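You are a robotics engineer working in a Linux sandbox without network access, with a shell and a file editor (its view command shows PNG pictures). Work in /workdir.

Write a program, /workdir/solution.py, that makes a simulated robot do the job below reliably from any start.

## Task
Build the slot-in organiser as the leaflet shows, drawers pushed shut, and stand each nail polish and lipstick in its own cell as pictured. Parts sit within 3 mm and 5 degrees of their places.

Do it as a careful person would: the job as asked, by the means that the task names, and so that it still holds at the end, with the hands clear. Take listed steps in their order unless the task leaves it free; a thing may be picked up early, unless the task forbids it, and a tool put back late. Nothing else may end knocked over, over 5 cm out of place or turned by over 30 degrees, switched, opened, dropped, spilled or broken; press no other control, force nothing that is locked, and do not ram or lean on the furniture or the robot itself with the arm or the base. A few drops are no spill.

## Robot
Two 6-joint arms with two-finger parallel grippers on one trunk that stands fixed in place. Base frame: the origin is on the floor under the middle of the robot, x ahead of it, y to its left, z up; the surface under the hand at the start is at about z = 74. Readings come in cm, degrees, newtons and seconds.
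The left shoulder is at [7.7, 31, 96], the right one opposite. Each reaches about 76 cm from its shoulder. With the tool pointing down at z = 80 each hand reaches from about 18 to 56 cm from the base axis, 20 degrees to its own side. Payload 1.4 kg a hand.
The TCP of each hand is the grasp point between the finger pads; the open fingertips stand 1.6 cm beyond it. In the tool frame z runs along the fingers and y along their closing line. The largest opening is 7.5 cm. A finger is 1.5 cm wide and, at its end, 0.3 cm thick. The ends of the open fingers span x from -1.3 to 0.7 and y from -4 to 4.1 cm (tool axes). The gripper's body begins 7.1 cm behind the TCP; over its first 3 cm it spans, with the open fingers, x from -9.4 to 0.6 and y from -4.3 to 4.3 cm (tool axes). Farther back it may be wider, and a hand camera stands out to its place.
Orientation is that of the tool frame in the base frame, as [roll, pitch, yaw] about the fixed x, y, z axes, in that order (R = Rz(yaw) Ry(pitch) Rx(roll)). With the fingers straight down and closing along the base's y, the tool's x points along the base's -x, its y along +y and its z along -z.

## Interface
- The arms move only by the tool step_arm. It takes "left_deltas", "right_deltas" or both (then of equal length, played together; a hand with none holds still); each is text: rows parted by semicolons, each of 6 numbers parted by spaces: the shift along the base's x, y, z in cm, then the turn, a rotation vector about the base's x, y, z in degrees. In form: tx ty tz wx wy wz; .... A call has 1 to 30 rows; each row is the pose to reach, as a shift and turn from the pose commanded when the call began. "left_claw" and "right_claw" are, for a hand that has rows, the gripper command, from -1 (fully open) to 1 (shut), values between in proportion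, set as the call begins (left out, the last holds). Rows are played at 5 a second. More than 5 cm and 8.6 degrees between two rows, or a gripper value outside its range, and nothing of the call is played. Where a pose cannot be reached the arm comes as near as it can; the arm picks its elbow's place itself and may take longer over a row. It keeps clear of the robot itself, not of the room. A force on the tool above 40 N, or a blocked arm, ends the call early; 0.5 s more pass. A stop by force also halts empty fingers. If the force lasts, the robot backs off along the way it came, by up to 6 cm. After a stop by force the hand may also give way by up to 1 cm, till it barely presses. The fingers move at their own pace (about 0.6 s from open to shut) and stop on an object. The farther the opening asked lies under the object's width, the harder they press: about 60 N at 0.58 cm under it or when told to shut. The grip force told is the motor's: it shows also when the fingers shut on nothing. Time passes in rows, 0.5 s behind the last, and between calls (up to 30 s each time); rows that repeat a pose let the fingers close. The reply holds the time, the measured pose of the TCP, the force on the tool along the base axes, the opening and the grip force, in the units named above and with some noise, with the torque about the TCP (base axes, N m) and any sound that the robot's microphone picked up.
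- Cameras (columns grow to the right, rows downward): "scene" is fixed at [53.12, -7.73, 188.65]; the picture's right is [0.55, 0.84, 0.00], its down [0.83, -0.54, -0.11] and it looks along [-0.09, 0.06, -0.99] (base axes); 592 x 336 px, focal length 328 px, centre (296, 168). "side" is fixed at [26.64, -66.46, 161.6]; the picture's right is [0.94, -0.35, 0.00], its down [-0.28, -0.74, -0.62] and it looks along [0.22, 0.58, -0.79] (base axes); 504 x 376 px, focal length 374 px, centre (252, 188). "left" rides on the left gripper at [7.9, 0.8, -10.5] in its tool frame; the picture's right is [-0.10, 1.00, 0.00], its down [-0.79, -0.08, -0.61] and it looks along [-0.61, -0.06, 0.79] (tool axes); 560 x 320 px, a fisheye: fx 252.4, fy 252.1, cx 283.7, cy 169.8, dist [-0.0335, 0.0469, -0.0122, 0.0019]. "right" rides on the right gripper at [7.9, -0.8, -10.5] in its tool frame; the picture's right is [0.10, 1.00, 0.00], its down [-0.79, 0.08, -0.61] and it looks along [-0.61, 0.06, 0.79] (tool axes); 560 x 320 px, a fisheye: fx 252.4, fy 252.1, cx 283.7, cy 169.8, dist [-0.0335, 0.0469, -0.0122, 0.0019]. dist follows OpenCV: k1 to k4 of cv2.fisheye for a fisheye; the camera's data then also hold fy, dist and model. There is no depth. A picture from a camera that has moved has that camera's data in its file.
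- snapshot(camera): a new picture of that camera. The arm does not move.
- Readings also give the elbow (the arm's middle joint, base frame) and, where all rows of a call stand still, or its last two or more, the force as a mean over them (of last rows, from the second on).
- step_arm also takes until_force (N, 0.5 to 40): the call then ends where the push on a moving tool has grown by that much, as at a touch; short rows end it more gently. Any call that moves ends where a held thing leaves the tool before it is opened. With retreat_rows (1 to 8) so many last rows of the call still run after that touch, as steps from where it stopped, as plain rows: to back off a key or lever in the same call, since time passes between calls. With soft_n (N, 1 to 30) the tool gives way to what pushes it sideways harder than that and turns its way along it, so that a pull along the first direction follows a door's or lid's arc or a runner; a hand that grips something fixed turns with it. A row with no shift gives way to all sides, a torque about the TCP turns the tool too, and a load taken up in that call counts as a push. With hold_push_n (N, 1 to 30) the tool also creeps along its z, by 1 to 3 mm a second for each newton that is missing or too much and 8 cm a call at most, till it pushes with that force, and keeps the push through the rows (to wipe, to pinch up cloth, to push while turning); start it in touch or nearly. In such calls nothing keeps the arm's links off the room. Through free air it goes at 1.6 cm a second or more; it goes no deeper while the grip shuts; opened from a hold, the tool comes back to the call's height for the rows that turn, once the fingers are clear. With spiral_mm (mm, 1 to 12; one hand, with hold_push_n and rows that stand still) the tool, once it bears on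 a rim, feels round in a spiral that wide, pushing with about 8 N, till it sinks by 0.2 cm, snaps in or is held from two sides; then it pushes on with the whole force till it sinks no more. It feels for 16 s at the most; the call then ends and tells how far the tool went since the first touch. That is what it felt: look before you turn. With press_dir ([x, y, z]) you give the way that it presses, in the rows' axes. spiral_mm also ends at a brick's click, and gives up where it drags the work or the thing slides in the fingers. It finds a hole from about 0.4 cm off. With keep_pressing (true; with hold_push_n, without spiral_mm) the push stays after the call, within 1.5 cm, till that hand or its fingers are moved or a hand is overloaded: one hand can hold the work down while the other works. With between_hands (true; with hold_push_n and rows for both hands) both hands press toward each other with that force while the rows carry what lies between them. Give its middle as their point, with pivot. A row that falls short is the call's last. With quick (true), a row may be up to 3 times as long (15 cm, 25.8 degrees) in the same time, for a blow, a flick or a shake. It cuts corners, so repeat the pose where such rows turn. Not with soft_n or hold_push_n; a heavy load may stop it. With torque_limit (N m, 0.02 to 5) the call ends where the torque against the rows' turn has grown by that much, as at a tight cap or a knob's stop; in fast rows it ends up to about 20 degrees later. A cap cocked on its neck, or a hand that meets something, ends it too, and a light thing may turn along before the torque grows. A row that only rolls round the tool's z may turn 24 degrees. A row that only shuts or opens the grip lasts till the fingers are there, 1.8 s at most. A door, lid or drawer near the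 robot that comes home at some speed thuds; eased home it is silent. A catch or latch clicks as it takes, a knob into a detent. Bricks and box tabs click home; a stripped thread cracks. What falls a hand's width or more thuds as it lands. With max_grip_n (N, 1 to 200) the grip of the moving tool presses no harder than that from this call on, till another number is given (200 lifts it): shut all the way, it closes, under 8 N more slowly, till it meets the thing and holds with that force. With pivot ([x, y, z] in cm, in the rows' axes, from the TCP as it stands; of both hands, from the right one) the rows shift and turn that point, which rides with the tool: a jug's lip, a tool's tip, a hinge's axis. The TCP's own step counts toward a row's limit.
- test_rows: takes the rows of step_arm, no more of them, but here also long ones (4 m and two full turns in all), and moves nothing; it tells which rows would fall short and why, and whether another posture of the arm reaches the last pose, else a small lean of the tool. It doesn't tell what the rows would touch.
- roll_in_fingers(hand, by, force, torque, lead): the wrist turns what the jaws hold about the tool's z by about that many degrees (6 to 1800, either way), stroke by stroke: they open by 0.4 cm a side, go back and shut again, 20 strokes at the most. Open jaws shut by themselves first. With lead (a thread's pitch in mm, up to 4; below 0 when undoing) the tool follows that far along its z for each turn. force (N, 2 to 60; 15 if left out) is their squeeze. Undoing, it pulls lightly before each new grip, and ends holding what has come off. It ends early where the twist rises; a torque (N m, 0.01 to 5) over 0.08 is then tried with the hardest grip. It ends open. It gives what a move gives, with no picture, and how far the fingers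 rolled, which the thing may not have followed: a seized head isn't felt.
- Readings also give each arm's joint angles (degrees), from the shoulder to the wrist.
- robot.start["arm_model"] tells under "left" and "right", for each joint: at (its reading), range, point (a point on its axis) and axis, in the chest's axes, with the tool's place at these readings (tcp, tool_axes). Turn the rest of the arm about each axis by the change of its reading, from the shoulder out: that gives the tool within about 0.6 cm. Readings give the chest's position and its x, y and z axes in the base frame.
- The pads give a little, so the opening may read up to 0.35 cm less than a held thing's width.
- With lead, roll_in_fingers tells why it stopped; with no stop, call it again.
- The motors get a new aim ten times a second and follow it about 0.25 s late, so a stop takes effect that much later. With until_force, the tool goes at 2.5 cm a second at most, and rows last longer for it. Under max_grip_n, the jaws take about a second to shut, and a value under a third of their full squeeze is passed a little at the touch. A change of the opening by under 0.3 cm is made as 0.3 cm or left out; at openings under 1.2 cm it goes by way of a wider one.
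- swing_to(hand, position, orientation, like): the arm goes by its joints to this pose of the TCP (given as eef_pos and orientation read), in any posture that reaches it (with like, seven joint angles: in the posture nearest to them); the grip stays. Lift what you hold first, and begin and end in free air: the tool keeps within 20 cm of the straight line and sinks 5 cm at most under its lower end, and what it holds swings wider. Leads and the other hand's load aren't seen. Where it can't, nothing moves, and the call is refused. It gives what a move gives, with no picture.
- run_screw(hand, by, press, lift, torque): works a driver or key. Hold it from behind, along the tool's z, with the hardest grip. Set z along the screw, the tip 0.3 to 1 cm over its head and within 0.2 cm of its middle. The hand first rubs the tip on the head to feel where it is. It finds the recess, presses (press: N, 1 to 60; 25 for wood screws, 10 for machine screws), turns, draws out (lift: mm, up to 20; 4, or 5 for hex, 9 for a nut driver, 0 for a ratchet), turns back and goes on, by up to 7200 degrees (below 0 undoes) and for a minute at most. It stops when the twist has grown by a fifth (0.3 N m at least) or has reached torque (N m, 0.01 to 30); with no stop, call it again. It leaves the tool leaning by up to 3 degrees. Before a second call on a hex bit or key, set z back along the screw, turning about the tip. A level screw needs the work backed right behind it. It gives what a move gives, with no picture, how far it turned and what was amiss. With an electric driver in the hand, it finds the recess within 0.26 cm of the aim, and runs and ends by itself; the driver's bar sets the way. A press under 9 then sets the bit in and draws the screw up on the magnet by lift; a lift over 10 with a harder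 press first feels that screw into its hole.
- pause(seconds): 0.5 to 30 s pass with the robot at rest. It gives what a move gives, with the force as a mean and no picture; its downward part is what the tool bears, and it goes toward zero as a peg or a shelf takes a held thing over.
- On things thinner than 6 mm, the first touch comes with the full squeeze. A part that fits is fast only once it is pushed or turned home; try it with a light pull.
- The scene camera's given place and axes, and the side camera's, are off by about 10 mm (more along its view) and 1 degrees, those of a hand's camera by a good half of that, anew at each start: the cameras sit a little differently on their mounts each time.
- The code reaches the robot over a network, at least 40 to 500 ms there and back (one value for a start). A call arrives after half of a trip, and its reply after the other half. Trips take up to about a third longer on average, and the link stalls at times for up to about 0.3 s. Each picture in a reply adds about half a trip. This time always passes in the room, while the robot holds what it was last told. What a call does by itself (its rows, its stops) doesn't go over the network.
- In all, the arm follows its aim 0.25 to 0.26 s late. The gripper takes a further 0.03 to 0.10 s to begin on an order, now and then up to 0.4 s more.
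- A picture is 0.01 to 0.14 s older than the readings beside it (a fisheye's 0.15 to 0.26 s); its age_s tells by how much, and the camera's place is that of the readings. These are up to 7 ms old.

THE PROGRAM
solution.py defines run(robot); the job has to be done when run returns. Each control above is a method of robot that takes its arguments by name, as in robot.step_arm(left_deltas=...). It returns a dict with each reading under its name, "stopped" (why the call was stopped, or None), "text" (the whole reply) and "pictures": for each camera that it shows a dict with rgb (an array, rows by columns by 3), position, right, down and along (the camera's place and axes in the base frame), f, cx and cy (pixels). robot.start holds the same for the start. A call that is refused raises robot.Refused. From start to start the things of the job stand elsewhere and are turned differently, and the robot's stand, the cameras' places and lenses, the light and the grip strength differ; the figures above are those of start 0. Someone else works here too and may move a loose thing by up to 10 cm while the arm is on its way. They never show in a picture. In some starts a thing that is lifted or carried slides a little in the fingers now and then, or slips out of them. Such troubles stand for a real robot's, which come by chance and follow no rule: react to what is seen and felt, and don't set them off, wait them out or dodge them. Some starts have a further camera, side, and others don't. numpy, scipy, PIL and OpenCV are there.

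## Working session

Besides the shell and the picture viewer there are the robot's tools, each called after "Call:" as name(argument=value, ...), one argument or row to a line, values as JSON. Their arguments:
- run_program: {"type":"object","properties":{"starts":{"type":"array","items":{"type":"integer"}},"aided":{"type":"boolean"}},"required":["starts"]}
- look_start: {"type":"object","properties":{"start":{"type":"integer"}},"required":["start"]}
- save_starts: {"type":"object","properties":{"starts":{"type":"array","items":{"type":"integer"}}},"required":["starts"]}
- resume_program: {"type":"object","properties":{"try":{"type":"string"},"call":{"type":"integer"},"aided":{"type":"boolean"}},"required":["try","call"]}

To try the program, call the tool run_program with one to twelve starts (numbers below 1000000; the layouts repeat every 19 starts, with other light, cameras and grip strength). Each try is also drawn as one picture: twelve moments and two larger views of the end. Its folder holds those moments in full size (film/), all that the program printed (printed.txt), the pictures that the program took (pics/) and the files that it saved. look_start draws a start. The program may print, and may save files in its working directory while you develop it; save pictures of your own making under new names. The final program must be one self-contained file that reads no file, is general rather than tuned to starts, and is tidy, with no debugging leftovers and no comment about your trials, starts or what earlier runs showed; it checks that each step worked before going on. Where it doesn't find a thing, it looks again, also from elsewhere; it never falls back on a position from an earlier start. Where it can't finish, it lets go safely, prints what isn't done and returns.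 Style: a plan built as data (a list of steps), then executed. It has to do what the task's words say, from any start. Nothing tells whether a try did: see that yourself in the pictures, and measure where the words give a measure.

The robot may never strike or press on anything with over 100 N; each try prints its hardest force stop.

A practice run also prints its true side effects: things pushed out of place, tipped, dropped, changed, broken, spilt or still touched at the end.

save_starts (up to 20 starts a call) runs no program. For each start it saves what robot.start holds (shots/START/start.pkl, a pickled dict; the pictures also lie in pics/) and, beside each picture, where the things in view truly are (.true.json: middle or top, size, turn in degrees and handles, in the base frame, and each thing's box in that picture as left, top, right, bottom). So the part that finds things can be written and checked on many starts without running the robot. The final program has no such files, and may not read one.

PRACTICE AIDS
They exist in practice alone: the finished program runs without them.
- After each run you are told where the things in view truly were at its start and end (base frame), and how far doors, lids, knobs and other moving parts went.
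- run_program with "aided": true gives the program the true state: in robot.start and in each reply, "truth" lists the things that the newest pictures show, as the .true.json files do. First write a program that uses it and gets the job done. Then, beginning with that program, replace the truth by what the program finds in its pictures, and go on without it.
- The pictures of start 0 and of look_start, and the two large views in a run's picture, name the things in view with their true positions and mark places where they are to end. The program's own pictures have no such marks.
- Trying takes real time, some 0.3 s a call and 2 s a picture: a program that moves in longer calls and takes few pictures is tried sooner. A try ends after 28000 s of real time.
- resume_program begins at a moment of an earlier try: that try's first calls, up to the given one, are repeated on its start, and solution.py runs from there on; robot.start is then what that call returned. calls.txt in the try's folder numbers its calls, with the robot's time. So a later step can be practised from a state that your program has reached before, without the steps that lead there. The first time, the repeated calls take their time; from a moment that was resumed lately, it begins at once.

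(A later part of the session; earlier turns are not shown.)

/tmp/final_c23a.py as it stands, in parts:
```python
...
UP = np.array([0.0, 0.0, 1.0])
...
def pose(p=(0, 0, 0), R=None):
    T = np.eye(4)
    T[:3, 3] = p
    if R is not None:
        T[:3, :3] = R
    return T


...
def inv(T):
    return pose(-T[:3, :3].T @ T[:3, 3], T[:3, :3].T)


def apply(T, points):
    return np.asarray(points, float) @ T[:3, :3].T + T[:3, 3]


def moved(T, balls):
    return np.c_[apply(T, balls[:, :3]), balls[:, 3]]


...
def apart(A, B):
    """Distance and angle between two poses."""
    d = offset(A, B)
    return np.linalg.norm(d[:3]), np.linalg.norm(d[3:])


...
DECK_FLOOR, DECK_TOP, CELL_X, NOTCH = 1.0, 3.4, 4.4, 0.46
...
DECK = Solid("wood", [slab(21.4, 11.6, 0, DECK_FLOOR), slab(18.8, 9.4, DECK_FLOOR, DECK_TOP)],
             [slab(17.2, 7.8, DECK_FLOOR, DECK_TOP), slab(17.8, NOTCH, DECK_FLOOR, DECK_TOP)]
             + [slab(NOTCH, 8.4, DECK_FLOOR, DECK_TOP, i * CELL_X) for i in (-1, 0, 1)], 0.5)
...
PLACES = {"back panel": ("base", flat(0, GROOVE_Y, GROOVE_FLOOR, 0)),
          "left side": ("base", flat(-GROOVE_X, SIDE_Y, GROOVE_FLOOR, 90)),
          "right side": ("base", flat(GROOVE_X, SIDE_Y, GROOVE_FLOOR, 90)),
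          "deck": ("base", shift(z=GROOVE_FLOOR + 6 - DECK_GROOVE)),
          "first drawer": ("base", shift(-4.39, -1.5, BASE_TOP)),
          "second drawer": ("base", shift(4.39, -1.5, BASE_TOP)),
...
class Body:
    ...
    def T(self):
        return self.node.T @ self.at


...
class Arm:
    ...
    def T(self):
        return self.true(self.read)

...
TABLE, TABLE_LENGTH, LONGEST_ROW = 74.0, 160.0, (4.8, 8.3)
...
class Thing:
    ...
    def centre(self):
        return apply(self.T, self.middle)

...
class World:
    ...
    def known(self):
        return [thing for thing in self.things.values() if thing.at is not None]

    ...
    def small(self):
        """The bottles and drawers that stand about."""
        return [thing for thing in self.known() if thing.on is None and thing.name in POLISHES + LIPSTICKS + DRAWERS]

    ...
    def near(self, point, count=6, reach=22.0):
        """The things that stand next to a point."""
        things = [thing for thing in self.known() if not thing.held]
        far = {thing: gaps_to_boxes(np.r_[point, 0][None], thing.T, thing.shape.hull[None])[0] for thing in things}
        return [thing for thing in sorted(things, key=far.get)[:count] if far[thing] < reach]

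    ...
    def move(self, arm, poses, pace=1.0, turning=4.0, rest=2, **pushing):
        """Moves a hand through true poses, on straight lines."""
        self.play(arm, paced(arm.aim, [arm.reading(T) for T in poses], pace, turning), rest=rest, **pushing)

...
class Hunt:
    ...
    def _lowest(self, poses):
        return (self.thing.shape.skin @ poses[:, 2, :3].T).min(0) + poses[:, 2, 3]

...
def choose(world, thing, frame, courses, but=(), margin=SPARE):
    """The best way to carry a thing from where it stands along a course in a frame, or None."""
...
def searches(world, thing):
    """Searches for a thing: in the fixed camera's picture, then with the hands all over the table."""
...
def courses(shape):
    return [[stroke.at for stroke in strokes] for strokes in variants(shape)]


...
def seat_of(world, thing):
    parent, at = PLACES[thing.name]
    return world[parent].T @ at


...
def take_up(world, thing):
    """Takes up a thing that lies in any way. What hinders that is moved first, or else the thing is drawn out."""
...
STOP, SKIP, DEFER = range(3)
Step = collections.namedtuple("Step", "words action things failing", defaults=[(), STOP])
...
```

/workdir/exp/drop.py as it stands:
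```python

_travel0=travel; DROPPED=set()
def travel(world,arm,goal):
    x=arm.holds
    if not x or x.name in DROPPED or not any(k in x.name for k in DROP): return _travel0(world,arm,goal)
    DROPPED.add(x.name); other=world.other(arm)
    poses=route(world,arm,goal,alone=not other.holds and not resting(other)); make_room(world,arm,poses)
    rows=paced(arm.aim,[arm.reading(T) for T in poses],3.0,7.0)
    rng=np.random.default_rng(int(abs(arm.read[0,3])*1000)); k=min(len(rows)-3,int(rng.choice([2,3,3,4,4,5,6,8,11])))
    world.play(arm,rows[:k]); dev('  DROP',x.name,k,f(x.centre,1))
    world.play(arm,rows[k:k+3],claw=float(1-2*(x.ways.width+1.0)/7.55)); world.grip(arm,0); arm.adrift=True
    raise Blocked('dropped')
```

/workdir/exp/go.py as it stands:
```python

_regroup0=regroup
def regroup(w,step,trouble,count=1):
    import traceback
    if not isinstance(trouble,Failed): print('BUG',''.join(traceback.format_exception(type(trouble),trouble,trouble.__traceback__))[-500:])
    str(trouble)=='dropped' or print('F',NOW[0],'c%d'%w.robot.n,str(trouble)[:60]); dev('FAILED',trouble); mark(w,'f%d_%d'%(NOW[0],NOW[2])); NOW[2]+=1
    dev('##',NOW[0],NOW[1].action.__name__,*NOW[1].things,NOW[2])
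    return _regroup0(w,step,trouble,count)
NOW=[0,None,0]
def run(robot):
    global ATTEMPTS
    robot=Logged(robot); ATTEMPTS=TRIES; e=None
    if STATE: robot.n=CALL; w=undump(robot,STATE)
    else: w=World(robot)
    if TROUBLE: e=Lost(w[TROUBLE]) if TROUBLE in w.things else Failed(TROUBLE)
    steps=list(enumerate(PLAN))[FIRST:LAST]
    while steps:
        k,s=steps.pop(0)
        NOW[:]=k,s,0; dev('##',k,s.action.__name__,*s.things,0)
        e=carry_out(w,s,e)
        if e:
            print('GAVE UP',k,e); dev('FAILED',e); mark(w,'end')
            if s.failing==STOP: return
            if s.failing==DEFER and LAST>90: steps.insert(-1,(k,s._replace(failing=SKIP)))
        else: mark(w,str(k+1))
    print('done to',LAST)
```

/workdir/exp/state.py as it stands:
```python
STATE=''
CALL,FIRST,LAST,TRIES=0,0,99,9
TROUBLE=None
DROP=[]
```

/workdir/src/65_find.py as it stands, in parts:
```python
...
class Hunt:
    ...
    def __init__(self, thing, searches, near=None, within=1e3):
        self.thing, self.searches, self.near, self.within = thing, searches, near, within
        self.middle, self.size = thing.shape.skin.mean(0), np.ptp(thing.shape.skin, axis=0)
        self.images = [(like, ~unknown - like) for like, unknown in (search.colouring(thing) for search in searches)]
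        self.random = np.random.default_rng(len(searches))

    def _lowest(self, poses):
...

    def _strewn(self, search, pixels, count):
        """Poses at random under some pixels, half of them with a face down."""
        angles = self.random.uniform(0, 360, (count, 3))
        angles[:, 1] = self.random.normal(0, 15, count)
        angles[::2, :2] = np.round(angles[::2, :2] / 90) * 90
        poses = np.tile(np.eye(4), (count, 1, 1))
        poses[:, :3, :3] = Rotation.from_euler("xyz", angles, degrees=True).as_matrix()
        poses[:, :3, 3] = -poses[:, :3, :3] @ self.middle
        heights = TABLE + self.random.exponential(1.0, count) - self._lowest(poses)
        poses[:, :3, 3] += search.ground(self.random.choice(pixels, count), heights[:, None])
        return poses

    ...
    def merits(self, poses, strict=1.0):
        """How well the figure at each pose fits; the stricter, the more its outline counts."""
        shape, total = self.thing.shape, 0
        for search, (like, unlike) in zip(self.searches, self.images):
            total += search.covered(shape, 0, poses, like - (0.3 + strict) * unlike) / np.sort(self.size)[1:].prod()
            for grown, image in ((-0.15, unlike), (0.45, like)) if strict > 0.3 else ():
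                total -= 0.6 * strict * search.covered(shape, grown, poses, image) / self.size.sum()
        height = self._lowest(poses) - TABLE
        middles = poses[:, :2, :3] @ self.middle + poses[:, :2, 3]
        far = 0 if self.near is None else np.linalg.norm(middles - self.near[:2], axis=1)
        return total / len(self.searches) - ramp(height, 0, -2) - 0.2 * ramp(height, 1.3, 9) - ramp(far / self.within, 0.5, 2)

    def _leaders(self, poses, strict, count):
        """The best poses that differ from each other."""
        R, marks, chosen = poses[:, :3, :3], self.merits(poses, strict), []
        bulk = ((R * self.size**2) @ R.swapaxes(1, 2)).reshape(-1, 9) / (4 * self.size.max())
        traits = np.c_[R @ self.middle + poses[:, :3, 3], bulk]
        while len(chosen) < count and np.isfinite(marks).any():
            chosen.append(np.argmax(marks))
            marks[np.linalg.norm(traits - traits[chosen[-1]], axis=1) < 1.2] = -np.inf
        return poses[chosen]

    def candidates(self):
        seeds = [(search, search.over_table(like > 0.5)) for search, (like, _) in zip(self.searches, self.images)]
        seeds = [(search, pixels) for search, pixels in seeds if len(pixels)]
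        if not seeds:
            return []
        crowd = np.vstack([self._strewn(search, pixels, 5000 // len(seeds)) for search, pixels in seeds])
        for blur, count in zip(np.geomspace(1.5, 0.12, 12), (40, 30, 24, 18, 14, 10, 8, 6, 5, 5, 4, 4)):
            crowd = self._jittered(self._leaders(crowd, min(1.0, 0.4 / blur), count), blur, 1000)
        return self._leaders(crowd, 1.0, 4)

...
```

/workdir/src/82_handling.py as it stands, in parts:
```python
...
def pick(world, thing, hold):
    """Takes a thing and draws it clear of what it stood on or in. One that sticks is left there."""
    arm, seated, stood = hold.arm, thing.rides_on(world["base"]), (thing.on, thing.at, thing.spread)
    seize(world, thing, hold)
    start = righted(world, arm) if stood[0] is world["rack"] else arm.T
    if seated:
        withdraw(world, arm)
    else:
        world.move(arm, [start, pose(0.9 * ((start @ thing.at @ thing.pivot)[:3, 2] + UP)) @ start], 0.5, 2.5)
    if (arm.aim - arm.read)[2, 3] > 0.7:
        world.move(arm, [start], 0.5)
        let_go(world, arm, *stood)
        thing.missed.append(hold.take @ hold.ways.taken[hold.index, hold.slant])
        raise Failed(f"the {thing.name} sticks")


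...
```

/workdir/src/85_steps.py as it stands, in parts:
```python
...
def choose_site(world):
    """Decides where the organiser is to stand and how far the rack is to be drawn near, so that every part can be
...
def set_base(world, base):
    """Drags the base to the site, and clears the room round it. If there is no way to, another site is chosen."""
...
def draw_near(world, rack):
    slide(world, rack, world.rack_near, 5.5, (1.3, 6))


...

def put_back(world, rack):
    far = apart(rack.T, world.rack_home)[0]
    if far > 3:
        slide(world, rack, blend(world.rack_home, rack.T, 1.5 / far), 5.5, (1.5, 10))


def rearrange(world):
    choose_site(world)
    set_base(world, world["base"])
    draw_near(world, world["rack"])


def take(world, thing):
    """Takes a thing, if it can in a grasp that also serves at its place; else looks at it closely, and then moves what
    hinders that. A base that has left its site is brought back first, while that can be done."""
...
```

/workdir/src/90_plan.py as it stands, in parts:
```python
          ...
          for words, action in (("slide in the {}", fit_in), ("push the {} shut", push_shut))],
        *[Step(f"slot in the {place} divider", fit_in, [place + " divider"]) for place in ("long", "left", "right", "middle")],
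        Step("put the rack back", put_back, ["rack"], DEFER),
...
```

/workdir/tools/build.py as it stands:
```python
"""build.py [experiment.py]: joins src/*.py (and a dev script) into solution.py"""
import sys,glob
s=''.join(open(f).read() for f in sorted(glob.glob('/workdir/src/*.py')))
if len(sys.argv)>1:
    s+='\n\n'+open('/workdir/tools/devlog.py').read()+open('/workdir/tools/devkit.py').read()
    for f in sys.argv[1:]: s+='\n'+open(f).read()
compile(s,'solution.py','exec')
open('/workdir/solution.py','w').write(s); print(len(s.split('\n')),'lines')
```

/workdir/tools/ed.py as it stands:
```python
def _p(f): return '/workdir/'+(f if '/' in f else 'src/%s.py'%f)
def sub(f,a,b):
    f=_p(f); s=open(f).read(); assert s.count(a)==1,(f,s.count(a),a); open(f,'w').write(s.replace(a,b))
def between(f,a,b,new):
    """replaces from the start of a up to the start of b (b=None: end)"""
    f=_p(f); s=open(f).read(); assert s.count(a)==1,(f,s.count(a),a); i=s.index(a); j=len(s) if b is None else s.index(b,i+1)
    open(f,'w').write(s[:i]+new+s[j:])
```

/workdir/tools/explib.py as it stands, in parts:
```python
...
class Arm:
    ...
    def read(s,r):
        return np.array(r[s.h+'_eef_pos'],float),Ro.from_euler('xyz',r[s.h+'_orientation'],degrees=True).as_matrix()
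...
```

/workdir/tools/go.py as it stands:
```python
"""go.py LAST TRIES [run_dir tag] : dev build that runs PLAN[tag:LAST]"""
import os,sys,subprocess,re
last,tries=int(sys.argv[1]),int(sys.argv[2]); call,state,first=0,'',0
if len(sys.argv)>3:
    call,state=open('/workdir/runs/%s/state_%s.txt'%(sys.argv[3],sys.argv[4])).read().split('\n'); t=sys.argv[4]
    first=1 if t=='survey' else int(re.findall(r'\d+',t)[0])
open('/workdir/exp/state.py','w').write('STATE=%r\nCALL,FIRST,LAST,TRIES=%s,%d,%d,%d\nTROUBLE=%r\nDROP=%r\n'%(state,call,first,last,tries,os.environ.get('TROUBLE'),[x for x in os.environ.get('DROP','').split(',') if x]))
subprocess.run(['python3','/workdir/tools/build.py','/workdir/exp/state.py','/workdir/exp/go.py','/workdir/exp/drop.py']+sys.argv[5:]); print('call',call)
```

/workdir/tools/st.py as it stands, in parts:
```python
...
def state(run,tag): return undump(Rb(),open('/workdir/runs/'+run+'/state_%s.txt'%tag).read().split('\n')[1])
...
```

```bash
cd /workdir && python3 - <<'E'
exec(open('tools/ed.py').read())
sub('65_find','''        self.random = np.random.default_rng(len(searches))
''','''        self.random, self.deck = np.random.default_rng(len(searches)), searches[0].world["deck"]
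        self.levels = [TABLE] + [self.deck.T[2, 3] + DECK_FLOOR] * (PLACES[thing.name][0] == "deck" and bool(self.deck.on))
''')
sub('65_find','''    def _strewn(self, search, pixels, count):
        """Poses at random under some pixels, half of them with a face down."""''','''    def _middles(self, poses):
        return poses[:, :3, :3] @ self.middle + poses[:, :3, 3]

    def _heights(self, poses):
        """How high poses are over the table, or over the deck that the thing belongs on."""
        over_deck = (np.abs(apply(inv(self.deck.T), self._middles(poses))[:, :2]) < DECK.hull[1, :2]).all(1)
        return self._lowest(poses) - np.where(over_deck, self.levels[-1], TABLE)

    def _strewn(self, search, pixels, level, count):
        """Poses at random on a level under some pixels, half of them with a face down."""''')
sub('65_find','heights = TABLE + self.random.exponential','heights = level + self.random.exponential')
sub('65_find','''        height = self._lowest(poses) - TABLE
        middles = poses[:, :2, :3] @ self.middle + poses[:, :2, 3]
        far = 0 if self.near is None else np.linalg.norm(middles - self.near[:2], axis=1)
''','''        height = self._heights(poses)
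        far = 0 if self.near is None else np.linalg.norm((self._middles(poses) - self.near)[:, :2], axis=1)
''')
sub('65_find','traits = np.c_[R @ self.middle + poses[:, :3, 3], bulk]','traits = np.c_[self._middles(poses), bulk]')
sub('65_find','''        crowd = np.vstack([self._strewn(search, pixels, 5000 // len(seeds)) for search, pixels in seeds])
''','''        crowd = np.vstack([self._strewn(*seed, level, 5000 // len(seeds)) for level in self.levels for seed in seeds])
        crowd = crowd[self._heights(crowd) < 6.5]
''')
sub('82_handling','''        world.move(arm, [start, pose(0.9 * ((start @ thing.at @ thing.pivot)[:3, 2] + UP)) @ start], 0.5, 2.5)
''','''        lift = (3.6 if thing.centre[2] > TABLE + 7 else 1.8) * ((start @ thing.at @ thing.pivot)[:3, 2] + UP) / 2
        world.move(arm, [start, pose(lift) @ start], 0.5, 2.5)
''')
sub('85_steps','''def put_back(world, rack):''','''def draw_near_again(world, rack):
    """Draws the rack near again if its dividers have become hard to carry to their places."""
    parts = [thing for thing in world.known() if thing.on is rack]
    holds = [choose(world, part, seat_of(world, part), courses(part.shape), world.small()) for part in parts]
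    if not all(hold and hold.cost < 12 for hold in holds):
        draw_near(world, rack)


def put_back(world, rack):''')
sub('85_steps','''def rearrange(world):
    choose_site(world)
    set_base(world, world["base"])
    draw_near(world, world["rack"])
''','''def rearrange(world):
    """Chooses the site anew and brings the base and the rack there. Tells whether either has moved."""
    before = {thing: thing.T for thing in (world["base"], world["rack"])}
    choose_site(world)
    set_base(world, world["base"])
    draw_near(world, world["rack"])
    return any(apart(thing.T, T)[0] > 1 for thing, T in before.items())
''')
sub('85_steps','''    else:
        rearrange(world)


def stroke_choices''','''    elif not rearrange(world):
        take_up(world, thing)


def stroke_choices''')
sub('90_plan','''        *[Step(f"slot in the {place} divider"''','''        Step("draw the rack near again", draw_near_again, ["rack"], SKIP),
        *[Step(f"slot in the {place} divider"''')
sub('tools/go.py',"open('/workdir/exp/state.py'","first=int(os.environ.get('FIRST',first))\nopen('/workdir/exp/state.py'")
E
ls runs/063_start233/state_f24*; head -1 runs/063_start233/state_f24_*; grep -n "FAILED\|^== " runs/063_start233/dev.txt | sed -n '24,34p'
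```

```text
runs/063_start233/state_f24_0.txt
runs/063_start233/state_f24_1.txt
runs/063_start233/state_f24_2.txt
==> runs/063_start233/state_f24_0.txt <==
909

==> runs/063_start233/state_f24_1.txt <==
951

==> runs/063_start233/state_f24_2.txt <==
752
846:== 24 call 658 cpu 97
908:FAILED the purple lipstick is not where it was
909:== f24_0 call 706 cpu 109
919:FAILED the purple lipstick is not where it was
920:== f24_1 call 711 cpu 113
1024:FAILED the purple lipstick is nowhere to be seen
1025:== f24_2 call 752 cpu 126
1129:FAILED the purple lipstick is nowhere to be seen
1130:== end call 795 cpu 140
1132:FAILED the purple lipstick is nowhere to be seen
1133:== f25_0 call 795 cpu 140
```

```bash
cd /workdir; ls; wc -l src/*; cat tools/go.py; diff -r /tmp/src_c23 src | head -200
```

```text
exp
pics
runs
shots
solution.py
src
st
start0
tools
v
   138 src/10_geom.py
    62 src/20_cam.py
   215 src/30_shapes.py
    57 src/35_gripper.py
   256 src/40_fit.py
   215 src/50_arm.py
   420 src/60_world.py
   392 src/65_find.py
   178 src/70_grasp.py
   150 src/72_motion.py
   215 src/75_survey.py
   137 src/80_strokes.py
   320 src/82_handling.py
   174 src/83_rescue.py
   392 src/85_steps.py
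    83 src/88_recover.py
    54 src/90_plan.py
  3458 total
"""go.py LAST TRIES [run_dir tag] : dev build that runs PLAN[tag:LAST]"""
import os,sys,subprocess,re
last,tries=int(sys.argv[1]),int(sys.argv[2]); call,state,first=0,'',0
if len(sys.argv)>3:
    call,state=open('/workdir/runs/%s/state_%s.txt'%(sys.argv[3],sys.argv[4])).read().split('\n'); t=sys.argv[4]
    first=1 if t=='survey' else int(re.findall(r'\d+',t)[0])
first=int(os.environ.get('FIRST',first))
open('/workdir/exp/state.py','w').write('STATE=%r\nCALL,FIRST,LAST,TRIES=%s,%d,%d,%d\nTROUBLE=%r\nDROP=%r\n'%(state,call,first,last,tries,os.environ.get('TROUBLE'),[x for x in os.environ.get('DROP','').split(',') if x]))
subprocess.run(['python3','/workdir/tools/build.py','/workdir/exp/state.py','/workdir/exp/go.py','/workdir/exp/drop.py']+sys.argv[5:]); print('call',call)
diff -r /tmp/src_c23/65_find.py src/65_find.py
312c312,313
<         self.random = np.random.default_rng(len(searches))
---
>         self.random, self.deck = np.random.default_rng(len(searches)), searches[0].world["deck"]
>         self.levels = [TABLE] + [self.deck.T[2, 3] + DECK_FLOOR] * (PLACES[thing.name][0] == "deck" and bool(self.deck.on))
317,318c318,327
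<     def _strewn(self, search, pixels, count):
<         """Poses at random under some pixels, half of them with a face down."""
---
>     def _middles(self, poses):
>         return poses[:, :3, :3] @ self.middle + poses[:, :3, 3]
> 
>     def _heights(self, poses):
>         """How high poses are over the table, or over the deck that the thing belongs on."""
>         over_deck = (np.abs(apply(inv(self.deck.T), self._middles(poses))[:, :2]) < DECK.hull[1, :2]).all(1)
>         return self._lowest(poses) - np.where(over_deck, self.levels[-1], TABLE)
> 
>     def _strewn(self, search, pixels, level, count):
>         """Poses at random on a level under some pixels, half of them with a face down."""
325c334
<         heights = TABLE + self.random.exponential(1.0, count) - self._lowest(poses)
---
>         heights = level + self.random.exponential(1.0, count) - self._lowest(poses)
343,345c352,353
<         height = self._lowest(poses) - TABLE
<         middles = poses[:, :2, :3] @ self.middle + poses[:, :2, 3]
<         far = 0 if self.near is None else np.linalg.norm(middles - self.near[:2], axis=1)
---
>         height = self._heights(poses)
>         far = 0 if self.near is None else np.linalg.norm((self._middles(poses) - self.near)[:, :2], axis=1)
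352c360
<         traits = np.c_[R @ self.middle + poses[:, :3, 3], bulk]
---
>         traits = np.c_[self._middles(poses), bulk]
363c371,372
<         crowd = np.vstack([self._strewn(search, pixels, 5000 // len(seeds)) for search, pixels in seeds])
---
>         crowd = np.vstack([self._strewn(*seed, level, 5000 // len(seeds)) for level in self.levels for seed in seeds])
>         crowd = crowd[self._heights(crowd) < 6.5]
diff -r /tmp/src_c23/82_handling.py src/82_handling.py
122c122,123
<         world.move(arm, [start, pose(0.9 * ((start @ thing.at @ thing.pivot)[:3, 2] + UP)) @ start], 0.5, 2.5)
---
>         lift = (3.6 if thing.centre[2] > TABLE + 7 else 1.8) * ((start @ thing.at @ thing.pivot)[:3, 2] + UP) / 2
>         world.move(arm, [start, pose(lift) @ start], 0.5, 2.5)
diff -r /tmp/src_c23/85_steps.py src/85_steps.py
130a131,138
> def draw_near_again(world, rack):
>     """Draws the rack near again if its dividers have become hard to carry to their places."""
>     parts = [thing for thing in world.known() if thing.on is rack]
>     holds = [choose(world, part, seat_of(world, part), courses(part.shape), world.small()) for part in parts]
>     if not all(hold and hold.cost < 12 for hold in holds):
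>         draw_near(world, rack)
> 
> 
137a146,147
>     """Chooses the site anew and brings the base and the rack there. Tells whether either has moved."""
>     before = {thing: thing.T for thing in (world["base"], world["rack"])}
140a151
>     return any(apart(thing.T, T)[0] > 1 for thing, T in before.items())
144,145c155,156
<     """Takes a thing, if it can in a grasp that also serves at its place, or else moves what hinders that. A base that has
<     left its site is brought back first, while that can be done."""
---
>     """Takes a thing, if it can in a grasp that also serves at its place; else looks at it closely, and then moves what
>     hinders that. A base that has left its site is brought back first, while that can be done."""
151a163,164
>     if thing.spread[0] >= ROUGH[0]:
>         return locate(world, thing)
160,161c173,174
<     else:
<         rearrange(world)
---
>     elif not rearrange(world):
>         take_up(world, thing)
239c252
<         return max(math.hypot(x, y) / (OFF_CENTRE + 0.07 * max(0, thing.attempts - 2)), z / 0.6)
---
>         return max(math.hypot(x, y) / (OFF_CENTRE + 0.04 * max(0, thing.attempts - 2)), z / 0.6)
247,248c260,262
<     otherwise."""
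<     base, parent, at, trouble = world["base"], thing.on, thing.unchecked, Lost(thing)
---
>     otherwise. For a bottle, which is easily set anew, the mean of the looks counts."""
>     base, parent, at, misfits = world["base"], thing.on, thing.unchecked, []
>     spread, verdict = (STANDING, np.mean) if isinstance(thing.shape, Round) else (LET_GO, min)
252,253c266
<         base.spread = np.maximum(base.spread, STANDING)
<         thing.spread = STANDING if isinstance(thing.shape, Round) else LET_GO
---
>         base.spread, thing.spread = np.maximum(base.spread, STANDING), spread
255,256c268,269
<             trouble = Failed(f"the {thing.name} does not sit in its place") if misfit(thing, parent.T @ at) > 1 else None
<             if not trouble:
---
>             misfits.append(misfit(thing, parent.T @ at))
>             if verdict(misfits) <= 1:
259,260c272,275
<     if trouble:
<         raise trouble
---
>     if not misfits:
>         raise Lost(thing)
>     if verdict(misfits) > 1:
>         raise Failed(f"the {thing.name} does not sit in its place")
diff -r /tmp/src_c23/90_plan.py src/90_plan.py
17a18
>         Step("draw the rack near again", draw_near_again, ["rack"], SKIP),
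```

```bash
cd /workdir; cat src/85_steps.py src/88_recover.py src/90_plan.py
```

```text
# ----------------------------------------------------------------------------------------------
# The steps of the job
# ----------------------------------------------------------------------------------------------

# Room for the organiser, and in front of it for the drawers to go in.
WORK_ROOM = np.array([(x, y, 2, 3.0) for x in np.linspace(-10, 10, 7) for y in np.linspace(-15, 5, 7)])
RUN_IN = np.array([(x, y, 3, 1.5) for x in np.linspace(-7, 7, 8) for y in np.linspace(-14.3, -7, 5)])

# Ways to set the shut fingertips before a drawer's knob, and their costs.
AT_KNOB, KNOB_COSTS = map(np.array, zip(*[
    (grasp(shift(0, -5.2, 2.0), yaw, lean, -slant if yaw else slant), (lean / 18) ** 2 + (max(0, 22 - slant) / 5) ** 2)
    for yaw, lean, slant in itertools.product((0, 180), range(-30, 31, 10), (10, 16, 22, 28, 34))]))

# How far the lower corners of a part may be seen from their places, along x and y and upward, and a bottle from its own.
LEEWAY = {**{shape: (0.35, 0.4, 0.3) for shape in (BACK, SIDE, DECK, LONG, SHORT)}, DRAWER: (0.6, 1, 0.6)}
OFF_CENTRE = 0.23


def carrying(world, racks, sites, course_of, margin):
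    """The cost of carrying the remaining parts to their places, for each place of the rack and of the organiser."""
    costs = np.zeros((len(racks), len(sites)))
    for name in ["deck", *RAILS, *DRAWERS]:
        thing, by_arm = world[name], []
        if thing.rides_on(world["base"]):
            continue
        starts = racks @ thing.at if thing.on is world["rack"] else thing.T[None]
        for arm in world.arms:
            take = taking(arm, thing.ways, starts, margin).min((1, 3)) + thing.ways.costs
            give = giving(arm, thing.ways, sites @ place_on_base(name), course_of(thing.shape), margin).min(1)
            by_arm.append(((np.minimum(take, 10) if name in DRAWERS or thing.upset else take)[:, None] + give).min(-1))
        costs += np.minimum(*by_arm) / 2
        if name in DRAWERS:
            tips = (sites @ place_on_base(name) @ shift(y=-4.7))[:, None] @ AT_KNOB
            costs += np.min([strain(arm, tips, margin=margin) + KNOB_COSTS for arm in world.arms], (0, 2)) / 2
    return costs


def free_sites(world, racks):
    """Places for the organiser beside the trays, with their costs; a base without a free groove stays where it is."""
    base = world["base"]
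    if world["right side"].on is base:
        return base.T[None], np.zeros(1)
    sites = np.array([base.T] + [flat(x, y, TABLE, yaw) for x in np.arange(33, 52, 1.5) for y in range(-28, 13, 2)
                                 for yaw in range(-135, -44, 15)])
    rim = np.array([(x, y, 0.5, 0.1) for x in np.linspace(-10.7, 10.7, 7) for y in np.linspace(-5.8, 5.8, 4)])
    points = np.array([moved(T, rim) for T in sites])
    blocks = [(T, RACK.hull) for T in racks[[1, -1]]]
    blocks += [(other.T, other.shape.hull) for other in world.trays() + world.fixtures]
    gap = np.min([gaps_to_boxes(points.reshape(-1, 4), T, hull[None]).reshape(len(sites), -1).min(1) for T, hull in blocks], 0)
    free = (gap > 1.5) & (world.on_table(points).min(1) > 1.5) & (sites[:, 0, 1] > 0.6)
    costs = 4 / gap[free] + [0.7 * len(in_the_way(world, moved(T, WORK_ROOM))) for T in sites[free]]
    return sites[free], costs + sum(3 * ramp(np.linalg.norm(sites[free] - T, axis=(1, 2)), 7, 0) for T in world.shunned)


def choose_site(world):
    """Decides where the organiser is to stand and how far the rack is to be drawn near, so that every part can be
    carried straight to its place."""
    rack = world["rack"]
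    racks = np.array([rack.T] + [world.rack_home @ shift(y=-pull) for pull in np.arange(0, 18, 1.5)])
    racks = racks[world.on_table(racks[:, :3, 3]) > 6]
    pulls = np.array([apart(rack.T, T)[0] for T in racks])
    sites, costs = free_sites(world, racks)
    costs = costs + np.where(pulls > 0.1, 2 + 0.2 * pulls, 0)[:, None]
    for margin in (AMPLE, (AMPLE + SPARE) / 2, SPARE)[min(2, len(world.shunned) // 2):]:
        best = np.argsort((costs + carrying(world, racks, sites, stations, margin)).min(0))[:40]
        total = costs[:, best] + carrying(world, racks, sites[best], courses, margin)
        if np.isfinite(total).any():
            near, site = np.unravel_index(np.argmin(total), total.shape)
            world.site, world.rack_near = sites[best[site]], racks[near]
            swept = [moved(T, rack.balls) for T in racks[:max(near, 1) + 1]]
            world.kept_free = np.vstack([moved(world.site, WORK_ROOM)] + swept)
            return
    raise Failed("there is no place for the organiser that the hands can reach")


def path_cost(world, thing, path):
    """A rough cost of dragging a thing along a path. It should keep within the table's edge, where it would catch."""
    swept = np.vstack([moved(T, thing.balls) for T in path])
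    overhang = max(0.0, 2.0 - world.on_table(swept).min())
    return drags(world, thing, path, False)[0] + 0.1 * len(path) + 0.7 * len(in_the_way(world, swept)) + 4 * overhang


def slide(world, thing, goal, pull, within, vias=(None,)):
    """Drags a thing over the table till it is within so many cm and degrees of a goal."""
    fixed = [thing] + world.small() + [other for other in world.known() if other.on is thing]
    fixed += world.fixtures * (thing.shape is RACK)
    for _ in range(5):
        if (np.array(apart(thing.T, goal)) < within).all():
            return
        paths = [glide_path(thing.T, goal, via, long_way) for via in vias for long_way in (False, True)[:len(vias)]]
        rooms = [world.room(shift(z=0.2) @ path, thing.balls + (0, 0, 0.5, 0), fixed) for path in paths]
        paths = [path for path, room in zip(paths, rooms) if room.min() > min(0.6, room[0] - 0.2, room[-1] - 0.2)]
        paths.sort(key=functools.partial(path_cost, world, thing))
        plans = (drags(world, thing, path, True) for path in paths[:6])
        plan = next((plan for cost, plan in plans if np.isfinite(cost)), None)
        if not plan:
            raise NoWay(f"the {thing.name} cannot be dragged to its place")
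        drag(world, thing, *plan[0], pull)
    raise Failed(f"the {thing.name} does not follow the hand")


def set_base(world, base):
    """Drags the base to the site, and clears the room round it. If there is no way to, another site is chosen."""
    x, y = world.site[:2, 3]
    vias = [None, base.T[:2, 3]] + [(x + dx, y + dy) for dx in (0, 3, 7) for dy in (-5, 0, 5)]
    try:
        slide(world, base, world.site, 2.0, (1.3, 5), vias)
        world.site = base.T
        clear(world, moved(base.T, WORK_ROOM))
    except NoWay:
        world.shunned.append(world.site)
        choose_site(world)
        raise


def draw_near(world, rack):
    slide(world, rack, world.rack_near, 5.5, (1.3, 6))


def make_way(world, rack):
    """Pushes the rack back as far as it takes to get its dividers out of the drawers' way."""
    balls, parts = moved(world["base"].T, RUN_IN), [thing for thing in world.known() if thing.on is rack]
    places = [blend(rack.T, world.rack_home, share) for share in np.linspace(0, 1, 11)]
    gaps = [min(gaps_to_boxes(balls, T @ part.at, part.shape.hull[None]).min() for part in parts) for T in places]
    if gaps[0] < 1.5:
        slide(world, rack, places[np.argmax(np.minimum(gaps, 3.0))], 5.5, (1.3, 6))


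def draw_near_again(world, rack):
    """Draws the rack near again if its dividers have become hard to carry to their places."""
    parts = [thing for thing in world.known() if thing.on is rack]
    holds = [choose(world, part, seat_of(world, part), courses(part.shape), world.small()) for part in parts]
    if not all(hold and hold.cost < 12 for hold in holds):
        draw_near(world, rack)


def put_back(world, rack):
    far = apart(rack.T, world.rack_home)[0]
    if far > 3:
        slide(world, rack, blend(world.rack_home, rack.T, 1.5 / far), 5.5, (1.5, 10))


def rearrange(world):
    """Chooses the site anew and brings the base and the rack there. Tells whether either has moved."""
    before = {thing: thing.T for thing in (world["base"], world["rack"])}
    choose_site(world)
    set_base(world, world["base"])
    draw_near(world, world["rack"])
    return any(apart(thing.T, T)[0] > 1 for thing, T in before.items())


def take(world, thing):
    """Takes a thing, if it can in a grasp that also serves at its place; else looks at it closely, and then moves what
    hinders that. A base that has left its site is brought back first, while that can be done."""
    if thing.shape in (BACK, SIDE) and apart(world["base"].T, world.site)[0] > 3:
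        return rearrange(world)
    carry = functools.partial(choose, world, thing, seat_of(world, thing), courses(thing.shape))
    hold = carry() or thing not in world.small() and carry(margin=BARELY)
    if hold:
        return pick(world, thing, hold)
    if thing.spread[0] >= ROUGH[0]:
        return locate(world, thing)
    if awkward(world, thing):
        return take_up(world, thing)
    hold = carry(but=world.small())
    if hold:
        there = moved(seat_of(world, thing) @ hold.give @ hold.ways.held[hold.index], hand_balls(hold.ways.opening))
        clear(world, np.vstack([hand_at(thing.T, hold), there]), but=[thing])
    elif thing in world.small():
        park(world, thing)
    elif not rearrange(world):
        take_up(world, thing)


def stroke_choices(world, thing):
    """The lists of strokes, with the turn of a held part, that the arm can play; those with the most room first."""
    ways, seat, choices = thing.ways, seat_of(world, thing), []
    for strokes, turned in itertools.product(variants(thing.shape), ways.turns if ways is GRASPS[thing.shape] else ()):
        poses = np.array([seat @ stroke.at @ turned @ inv(thing.at) for stroke in strokes])
        cost = crowding(world, 3 * strain(thing.on, poses, margin=BARELY), poses, ways.width + 1.2, [thing]).max()
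        lever = np.linalg.norm(apply(turned, thing.pivot[:3, 3])[:2] - np.array(strokes[2].spot)[:2])
        choices.append((cost + 0.05 * lever, strokes, turned))
    choices = sorted((choice for choice in choices if np.isfinite(choice[0])), key=lambda choice: choice[0])
    return [choice[1:] for choice in choices if np.allclose(choice[2], choices[0][2])]


def dangling(thing):
    """Whether a held part has slid so far that only its very edge is between the fingers."""
    top = (corners(thing.shape.hull) @ thing.pivot[:3, 2]).max()
    return isinstance(thing.shape, Solid) and top - apply(inv(thing.at), TIP * UP) @ thing.pivot[:3, 2] < 0.5


def fetch(world, thing):
    """Gets a thing into a grasp that serves at its place. Gives the strokes and the turn to try there."""
    for _ in range(9):
        choices = thing.held and not dangling(thing) and stroke_choices(world, thing)
        if choices:
            thing.attempts += 1
            strokes, turned = choices[(thing.attempts - 1) % len(choices)]
            stubborn = thing.attempts > 4 and isinstance(thing.shape, Solid)
            return list(map(livelier, strokes)) if stubborn else strokes, turned
        if not thing.held:
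            take(world, thing)
        elif thing.name in RAILS or thing.ways is not GRASPS[thing.shape]:
            hand_over(world, thing)
        else:
            park(world, thing)
    raise Failed(f"the {thing.name} cannot be carried to its place")


def work_in(world, arm, seat, turned, stroke):
    """Plays one stroke."""
    thing, shake, push = arm.holds, np.array(stroke.shake, float), np.array(stroke.push, float)
    to_tool = turned @ inv(thing.at)
    start = inv(seat) @ arm.true(arm.aim) @ inv(to_tool)
    rows = np.arange(1, stroke.rows + 1)
    lead = stroke.rows if not shake.any() else max(4, stroke.rows // 2)
    swings = shake * np.sin(2 * math.pi * rows[:, None] / (11, 9, 5, 5, 6, 12)) * ramp(stroke.rows - rows, 0, 2)[:, None]
    poses = [blend(start, stroke.at, min(1, row / lead)) @ about(stroke.spot, swing[3:]) @ pose(swing[:3])
             for row, swing in zip(rows, swings)]
    nudges = min(0.8, 0.5 * np.linalg.norm(push)) * unit(np.diff(swings[:, :3], axis=0, prepend=0).round(3))
    world.play(arm, [arm.reading(seat @ T @ to_tool) for T in poses], seat[:3, :3] @ push,
               apply(inv(to_tool), stroke.spot), rest=1, nudges=nudges @ seat[:3, :3].T)
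    spot = apply(inv(seat) @ thing.T @ inv(turned), stroke.spot)
    lag, leeway = apply(stroke.at, stroke.spot) - spot, 1.0 + np.linalg.norm(arm.sent[:3, 3] - arm.aim[:3, 3] - arm.trim)
    if spot[2] > stroke.under or np.linalg.norm(lag) > leeway or (lag * np.sign(push)).max() > 0.9:
        raise Failed(f"the {thing.name} did not slip in")


def broadside(world, thing):
    """The direction from which a flat part shows best in its place."""
    return seat_of(world, thing)[:3, 1] if thing.name in RAILS else None


def watch(world, arm, thing, spare):
    """Brings the other hand's camera to bear on the held part and its place, if there is room for it."""
    other, across = world.other(arm), broadside(world, thing)
    points = np.vstack([top_points(thing), apply(seat_of(world, thing), corners(thing.shape.hull)[1::2] + 0.1 * UP)])
    height = (30, 40, 40, 55)[thing.attempts % 4]
    try:
        return [arm, look_from(world, [other], points, height=height, across=across, spare=spare)]
    except NoWay:
        return [arm]


def misfit(thing, T):
    """How far a part is from a pose, in units of its leeway. A bottle gets more of it with each attempt."""
    if isinstance(thing.shape, Round):
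        x, y, z = apply(inv(T), thing.centre) - thing.middle
        return max(math.hypot(x, y) / (OFF_CENTRE + 0.04 * max(0, thing.attempts - 2)), z / 0.6)
    feet = corners(thing.shape.hull)[::2]
    miss = apply(inv(T) @ thing.T, feet) - feet
    return (np.c_[np.abs(miss[:, :2]), miss[:, 2]] / LEEWAY[thing.shape]).max()


def confirm(world, eyes, thing):
    """Makes sure that a part which was let go sits in its place; looks again from elsewhere before it tells
    otherwise. For a bottle, which is easily set anew, the mean of the looks counts."""
    base, parent, at, misfits = world["base"], thing.on, thing.unchecked, []
    spread, verdict = (STANDING, np.mean) if isinstance(thing.shape, Round) else (LET_GO, min)
    for height in [None] * bool(eyes) + [55, 35]:
        if height:
            eyes = [look_from(world, world.arms, top_points(thing), height=height, across=broadside(world, thing))]
        base.spread, thing.spread = np.maximum(base.spread, STANDING), spread
        if world.look(eyes, company(world, thing, parent)).adopt().sure(thing, 10):
            misfits.append(misfit(thing, parent.T @ at))
            if verdict(misfits) <= 1:
                break
    thing.unchecked = None
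    if not misfits:
        raise Lost(thing)
    if verdict(misfits) > 1:
        raise Failed(f"the {thing.name} does not sit in its place")
    thing.put(parent, thing.at if isinstance(thing.shape, Round) else at, SEATED)


def line_up(world, eyes, thing, at):
    """Brings a held part to a pose over its place, by sight."""
    for _ in range(3):
        if dangling(thing):
            raise Failed(f"the {thing.name} has slid in the fingers")
        world.glide(thing.on, [seat_of(world, thing) @ at @ inv(thing.at)], 0.6, 2)
        behold(world, eyes, thing, world[PLACES[thing.name][0]])
        miss = offset(seat_of(world, thing) @ at, thing.T)
        if np.linalg.norm(miss[:3] * (1, 1, 0.6)) < 0.25 and np.linalg.norm(miss[3:]) < 1.5:
            break


def centre_bottle(world, eyes, thing, turned, strokes):
    """Looks at a held bottle that stands on the floor of its cell, and sets it down anew till it is in the middle."""
    arm, bias = thing.on, np.zeros(3)
    for count in range(5):
        for stroke in strokes if count else ():
            work_in(world, arm, seat_of(world, thing) @ pose(bias), turned, stroke)
        world.relax(arm)
        felt = offset(seat_of(world, thing), thing.T)[:3]
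        thing.at, thing.spread = inv(arm.T) @ shift(z=-felt[2]) @ thing.T, ON_FLOOR
        if not world.look(eyes, company(world, thing, world["deck"])).adopt().sure(world["deck"]):
            raise Lost(world["deck"])
        if np.linalg.norm(apply(inv(seat_of(world, thing)), thing.centre)[:2]) < 0.11 + 0.025 * count:
            return
        bias -= 0.7 * felt * (1, 1, 0)


def resting_at(thing, parent, at):
    """The pose on another part at which a part will rest that is let go near a pose on it."""
    now = inv(parent.T) @ thing.T
    return levelled(now, at, np.zeros(3)) if isinstance(thing.shape, Round) else now


def fit_in(world, thing):
    """Fetches a part, works it into its place and lets go of it there."""
    parent, base = world[PLACES[thing.name][0]], world["base"]
    if thing.unchecked is not None:
        return confirm(world, [], thing)
    if thing.at is None:
        locate(world, thing)
    strokes, turned = fetch(world, thing)
    arm = thing.on
    first, last = (seat_of(world, thing) @ strokes[k].at @ turned @ inv(thing.at) for k in (0, -1))
    make_room(world, arm, [first, last])
    approach(world, arm, shift(z=0.4 + way_out(thing)[2] + 3 * (thing.attempts > 1)) @ first)
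    eyes, at = watch(world, arm, thing, [first, last, drawn_back(last)]), PLACES[thing.name][1] @ strokes[-1].at @ turned
    base.spread = np.maximum(base.spread, STANDING)
    behold(world, eyes, thing, parent)
    line_up(world, eyes, thing, strokes[0].at @ turned)
    try:
        for stroke in strokes[1:]:
            work_in(world, arm, seat_of(world, thing), turned, stroke)
        base.spread = np.maximum(base.spread, STANDING)
        if isinstance(thing.shape, Round):
            centre_bottle(world, eyes, thing, turned, strokes[1:])
        elif not world.look(eyes, company(world, thing, parent)).adopt().sure(parent):
            raise Lost(parent)
        if misfit(thing, parent.T @ at) > 1:
            raise Failed(f"the {thing.name} did not go home")
    except Failed:
        if not slipped(arm):
            thing.spread = IN_HAND
            world.relax(arm)
            withdraw(world, arm)
        raise
    left_at = resting_at(thing, parent, at)
    if arm.push.any():
        world.relax(arm, kept=0.25)
    thing.unchecked = at
    let_go(world, arm, parent, left_at, LET_GO)
    confirm(world, eyes, thing)


def stand_back(world):
    for arm in world.arms:
        rest(world, arm)


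def way_to_push(world, drawer):
    """The hand that pushes a drawer shut, and its pose in the drawer's axes."""
    poses = np.array([drawer.T @ shift(y=-1.5), seat_of(world, drawer)])[:, None] @ AT_KNOB
    for margin in (SPARE, BARELY):
        costs = np.array([crowding(world, strain(arm, poses, 3, margin), poses, 0.0, [drawer]).max(0) + KNOB_COSTS
                          + [np.dot(apart(arm.T, T), (0.03, 0.01)) for T in poses[0]] for arm in world.arms])
        if np.isfinite(costs).any():
            side, index = np.unravel_index(np.argmin(costs), costs.shape)
            return world.arms[side], AT_KNOB[index]
    raise Failed(f"the knob of the {drawer.name} is out of reach")


def push_shut(world, drawer):
    """Pushes a drawer home by its knob, with the tips of the shut fingers."""
    base, (arm, tips) = world["base"], way_to_push(world, drawer)
    make_room(world, arm, [drawer.T @ shift(y=-2.5) @ tips, seat_of(world, drawer) @ tips])
    approach(world, arm, drawer.T @ shift(0, -2.5, 4) @ tips)
    base.spread, drawer.spread = np.maximum(base.spread, STANDING), RUNNING
    behold(world, [arm], base)
    world.grip(arm, 0)
    for push in (0.5, 1.2, 2.0):
        world.glide(arm, [drawer.T @ shift(y=-1.2) @ tips])
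        world.look([arm], company(world, base, drawer)).adopt()
        seat = seat_of(world, drawer)
        world.move(arm, [seat @ shift(y=0.15) @ tips], 0.3, rest=4, push=push * seat[:3, 1], spot=TIP * UP)
        drawer.at, base.spread = PLACES[drawer.name][1], np.maximum(base.spread, STANDING)
        try:
            behold(world, [arm], base)
        finally:
            gap = max(0.0, -offset(seat_of(world, drawer), arm.T @ inv(tips))[1])
            world.move(arm, [seat @ shift(0, -2.5 - gap, 1) @ tips], 0.6)
        drawer.put(base, PLACES[drawer.name][1] @ shift(y=-gap), SEATED)
        if gap < 0.15:
            return rest(world, arm)
    raise Failed(f"the {drawer.name} does not shut")


# ----------------------------------------------------------------------------------------------
# Getting over troubles
# ----------------------------------------------------------------------------------------------


def let_fall(world, arm):
    """Notes where a part that has slipped out of a hand may have landed. Tells whether that is its place."""
    thing, arm.holds = arm.holds, None
    parent, at = PLACES[thing.name]
    turned = min(thing.ways.turns, key=lambda T: apart(seat_of(world, thing) @ T, thing.T)[1])
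    miss = offset(seat_of(world, thing) @ turned, thing.T)
    if np.linalg.norm(miss[:2]) < 1 and miss[2] < 4.5 and np.linalg.norm(miss[3:]) < 10:
        thing.unchecked = at @ turned
        thing.put(world[parent], thing.unchecked, LET_GO)
        return True
    thing.upset = True
    thing.put(None, flat(*thing.centre[:2], world.floor(thing.centre), yaw_of(thing.T)), FALLEN)
    return False


def seek(world, thing, loose):
    """Finds a thing anew that is not where it was taken to be; one that may be loose, when lost again, in any pose."""
    thing.missed, thing.losses = thing.missed if thing.losses else [], thing.losses + 1
    if loose and thing.losses > 1 and not thing.held and thing.at is not None:
        thing.upset, thing.unchecked = True, None
        thing.put(None, thing.T, FALLEN)
    if thing.on is world["rack"]:
        thing.put(thing.on, shift(*RAILS[thing.name][1:], TRAY_FLOOR), LEANING)
    while isinstance(thing.on, Thing):
        thing = thing.on
    if thing.held:
        thing.spread = 1.5 * IN_HAND
    else:
        thing.upset |= isinstance(thing.shape, Round)
        locate(world, thing)


def regroup(world, step, trouble, count):
    """Frees the hands after a step has failed so many times, and brings what is known of the room up to date."""
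    for arm in filter(slipped, world.arms):
        thing = arm.holds
        if not let_fall(world, arm):
            world.lost.append(thing)
    if isinstance(trouble, Lost) and trouble.thing not in world.lost:
        world.lost.append(trouble.thing)
    for arm in sorted(world.arms, key=lambda each: -world.gaps(each.laden(each.T)).min()):
        crowded = between_arms(world, arm, [arm.T])[0] < ARMS_APART
        if arm.adrift:
            if not arm.holds:
                world.grip(arm, min(OPEN, arm.opening + 1.2))
            if not crowded:
                world.back_off(arm)
        if not isinstance(trouble, Lost) and not resting(arm):
            world.look([arm], [arm.holds] * bool(arm.holds) + world.near(arm.T[:3, 3])).adopt()
        if not arm.holds and (crowded or count > 2):
            rest(world, arm)
    for arm in world.arms:
        if arm.adrift:
            world.back_off(arm)
        if arm.holds and arm.holds.name not in step.things:
            park(world, arm.holds)
    while world.lost:
        thing = world.lost[-1]
        try:
            seek(world, thing, step.action is fit_in and thing.name in step.things)
        except Missing:
            if thing.name in step.things or not isinstance(thing.shape, Round):
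                raise
            thing.at = None
        world.lost.pop()


def give_up(world):
    """Sets down what the hands hold, puts the rack back and takes the hands clear, as far as each can be done."""
    chores = [(park, arm.holds) for arm in world.arms if arm.holds]
    chores += [(put_back, world["rack"])] * (world.site is not None) + [(rest, arm) for arm in world.arms]
    for chore, subject in chores:
        try:
            chore(world, subject)
        except Exception as trouble:
            print(f"Also not done: {trouble}.")


# ----------------------------------------------------------------------------------------------
# The plan
# ----------------------------------------------------------------------------------------------

# What follows if a step fails: the end, as later ones build on it; the next step; or another go before the last step.
STOP, SKIP, DEFER = range(3)
Step = collections.namedtuple("Step", "words action things failing", defaults=[(), STOP])
PLAN = [Step("find the parts", survey),
        Step("choose where to build", choose_site),
        Step("set the base there", set_base, ["base"]),
        Step("draw the rack near", draw_near, ["rack"]),
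        *[Step(f"slot in the {name}", fit_in, [name]) for name in ("back panel", "left side", "right side", "deck")],
        Step("make way for the drawers", make_way, ["rack"], SKIP),
        *[Step(words.format(name), action, [name]) for name in DRAWERS
          for words, action in (("slide in the {}", fit_in), ("push the {} shut", push_shut))],
        Step("draw the rack near again", draw_near_again, ["rack"], SKIP),
        *[Step(f"slot in the {place} divider", fit_in, [place + " divider"]) for place in ("long", "left", "right", "middle")],
        Step("put the rack back", put_back, ["rack"], DEFER),
        *[Step(f"stand the {name} in its cell", fit_in, [name], DEFER) for name in POLISHES + LIPSTICKS],
        Step("take the hands clear", stand_back)]
ATTEMPTS = 9


def carry_out(world, step, trouble):
    """Does one step; after a trouble it takes stock and tries again. Gives the last trouble if it does not work out."""
    count = 0
    while count < ATTEMPTS:
        try:
            if trouble:
                regroup(world, step, trouble, count)
            step.action(world, *map(world.things.get, step.things))
            return None
        except Exception as error:
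            trouble = error
            count += 4 if isinstance(error, Missing) else 1
    return trouble


def run(robot):
    world, steps, trouble, undone = World(robot), list(PLAN), None, []
    while steps:
        step = steps.pop(0)
        trouble = carry_out(world, step, trouble)
        if trouble and step.failing == DEFER:
            steps.insert(-1, step._replace(failing=SKIP))
        elif trouble:
            print(f"Could not {step.words}: {trouble}.")
            undone.append(step)
            if step.failing == STOP:
                give_up(world)
                undone, steps = undone + steps, []
    print("Not done: " + "; ".join(step.words for step in undone) + "." if undone else "The organiser is built and filled.")
```

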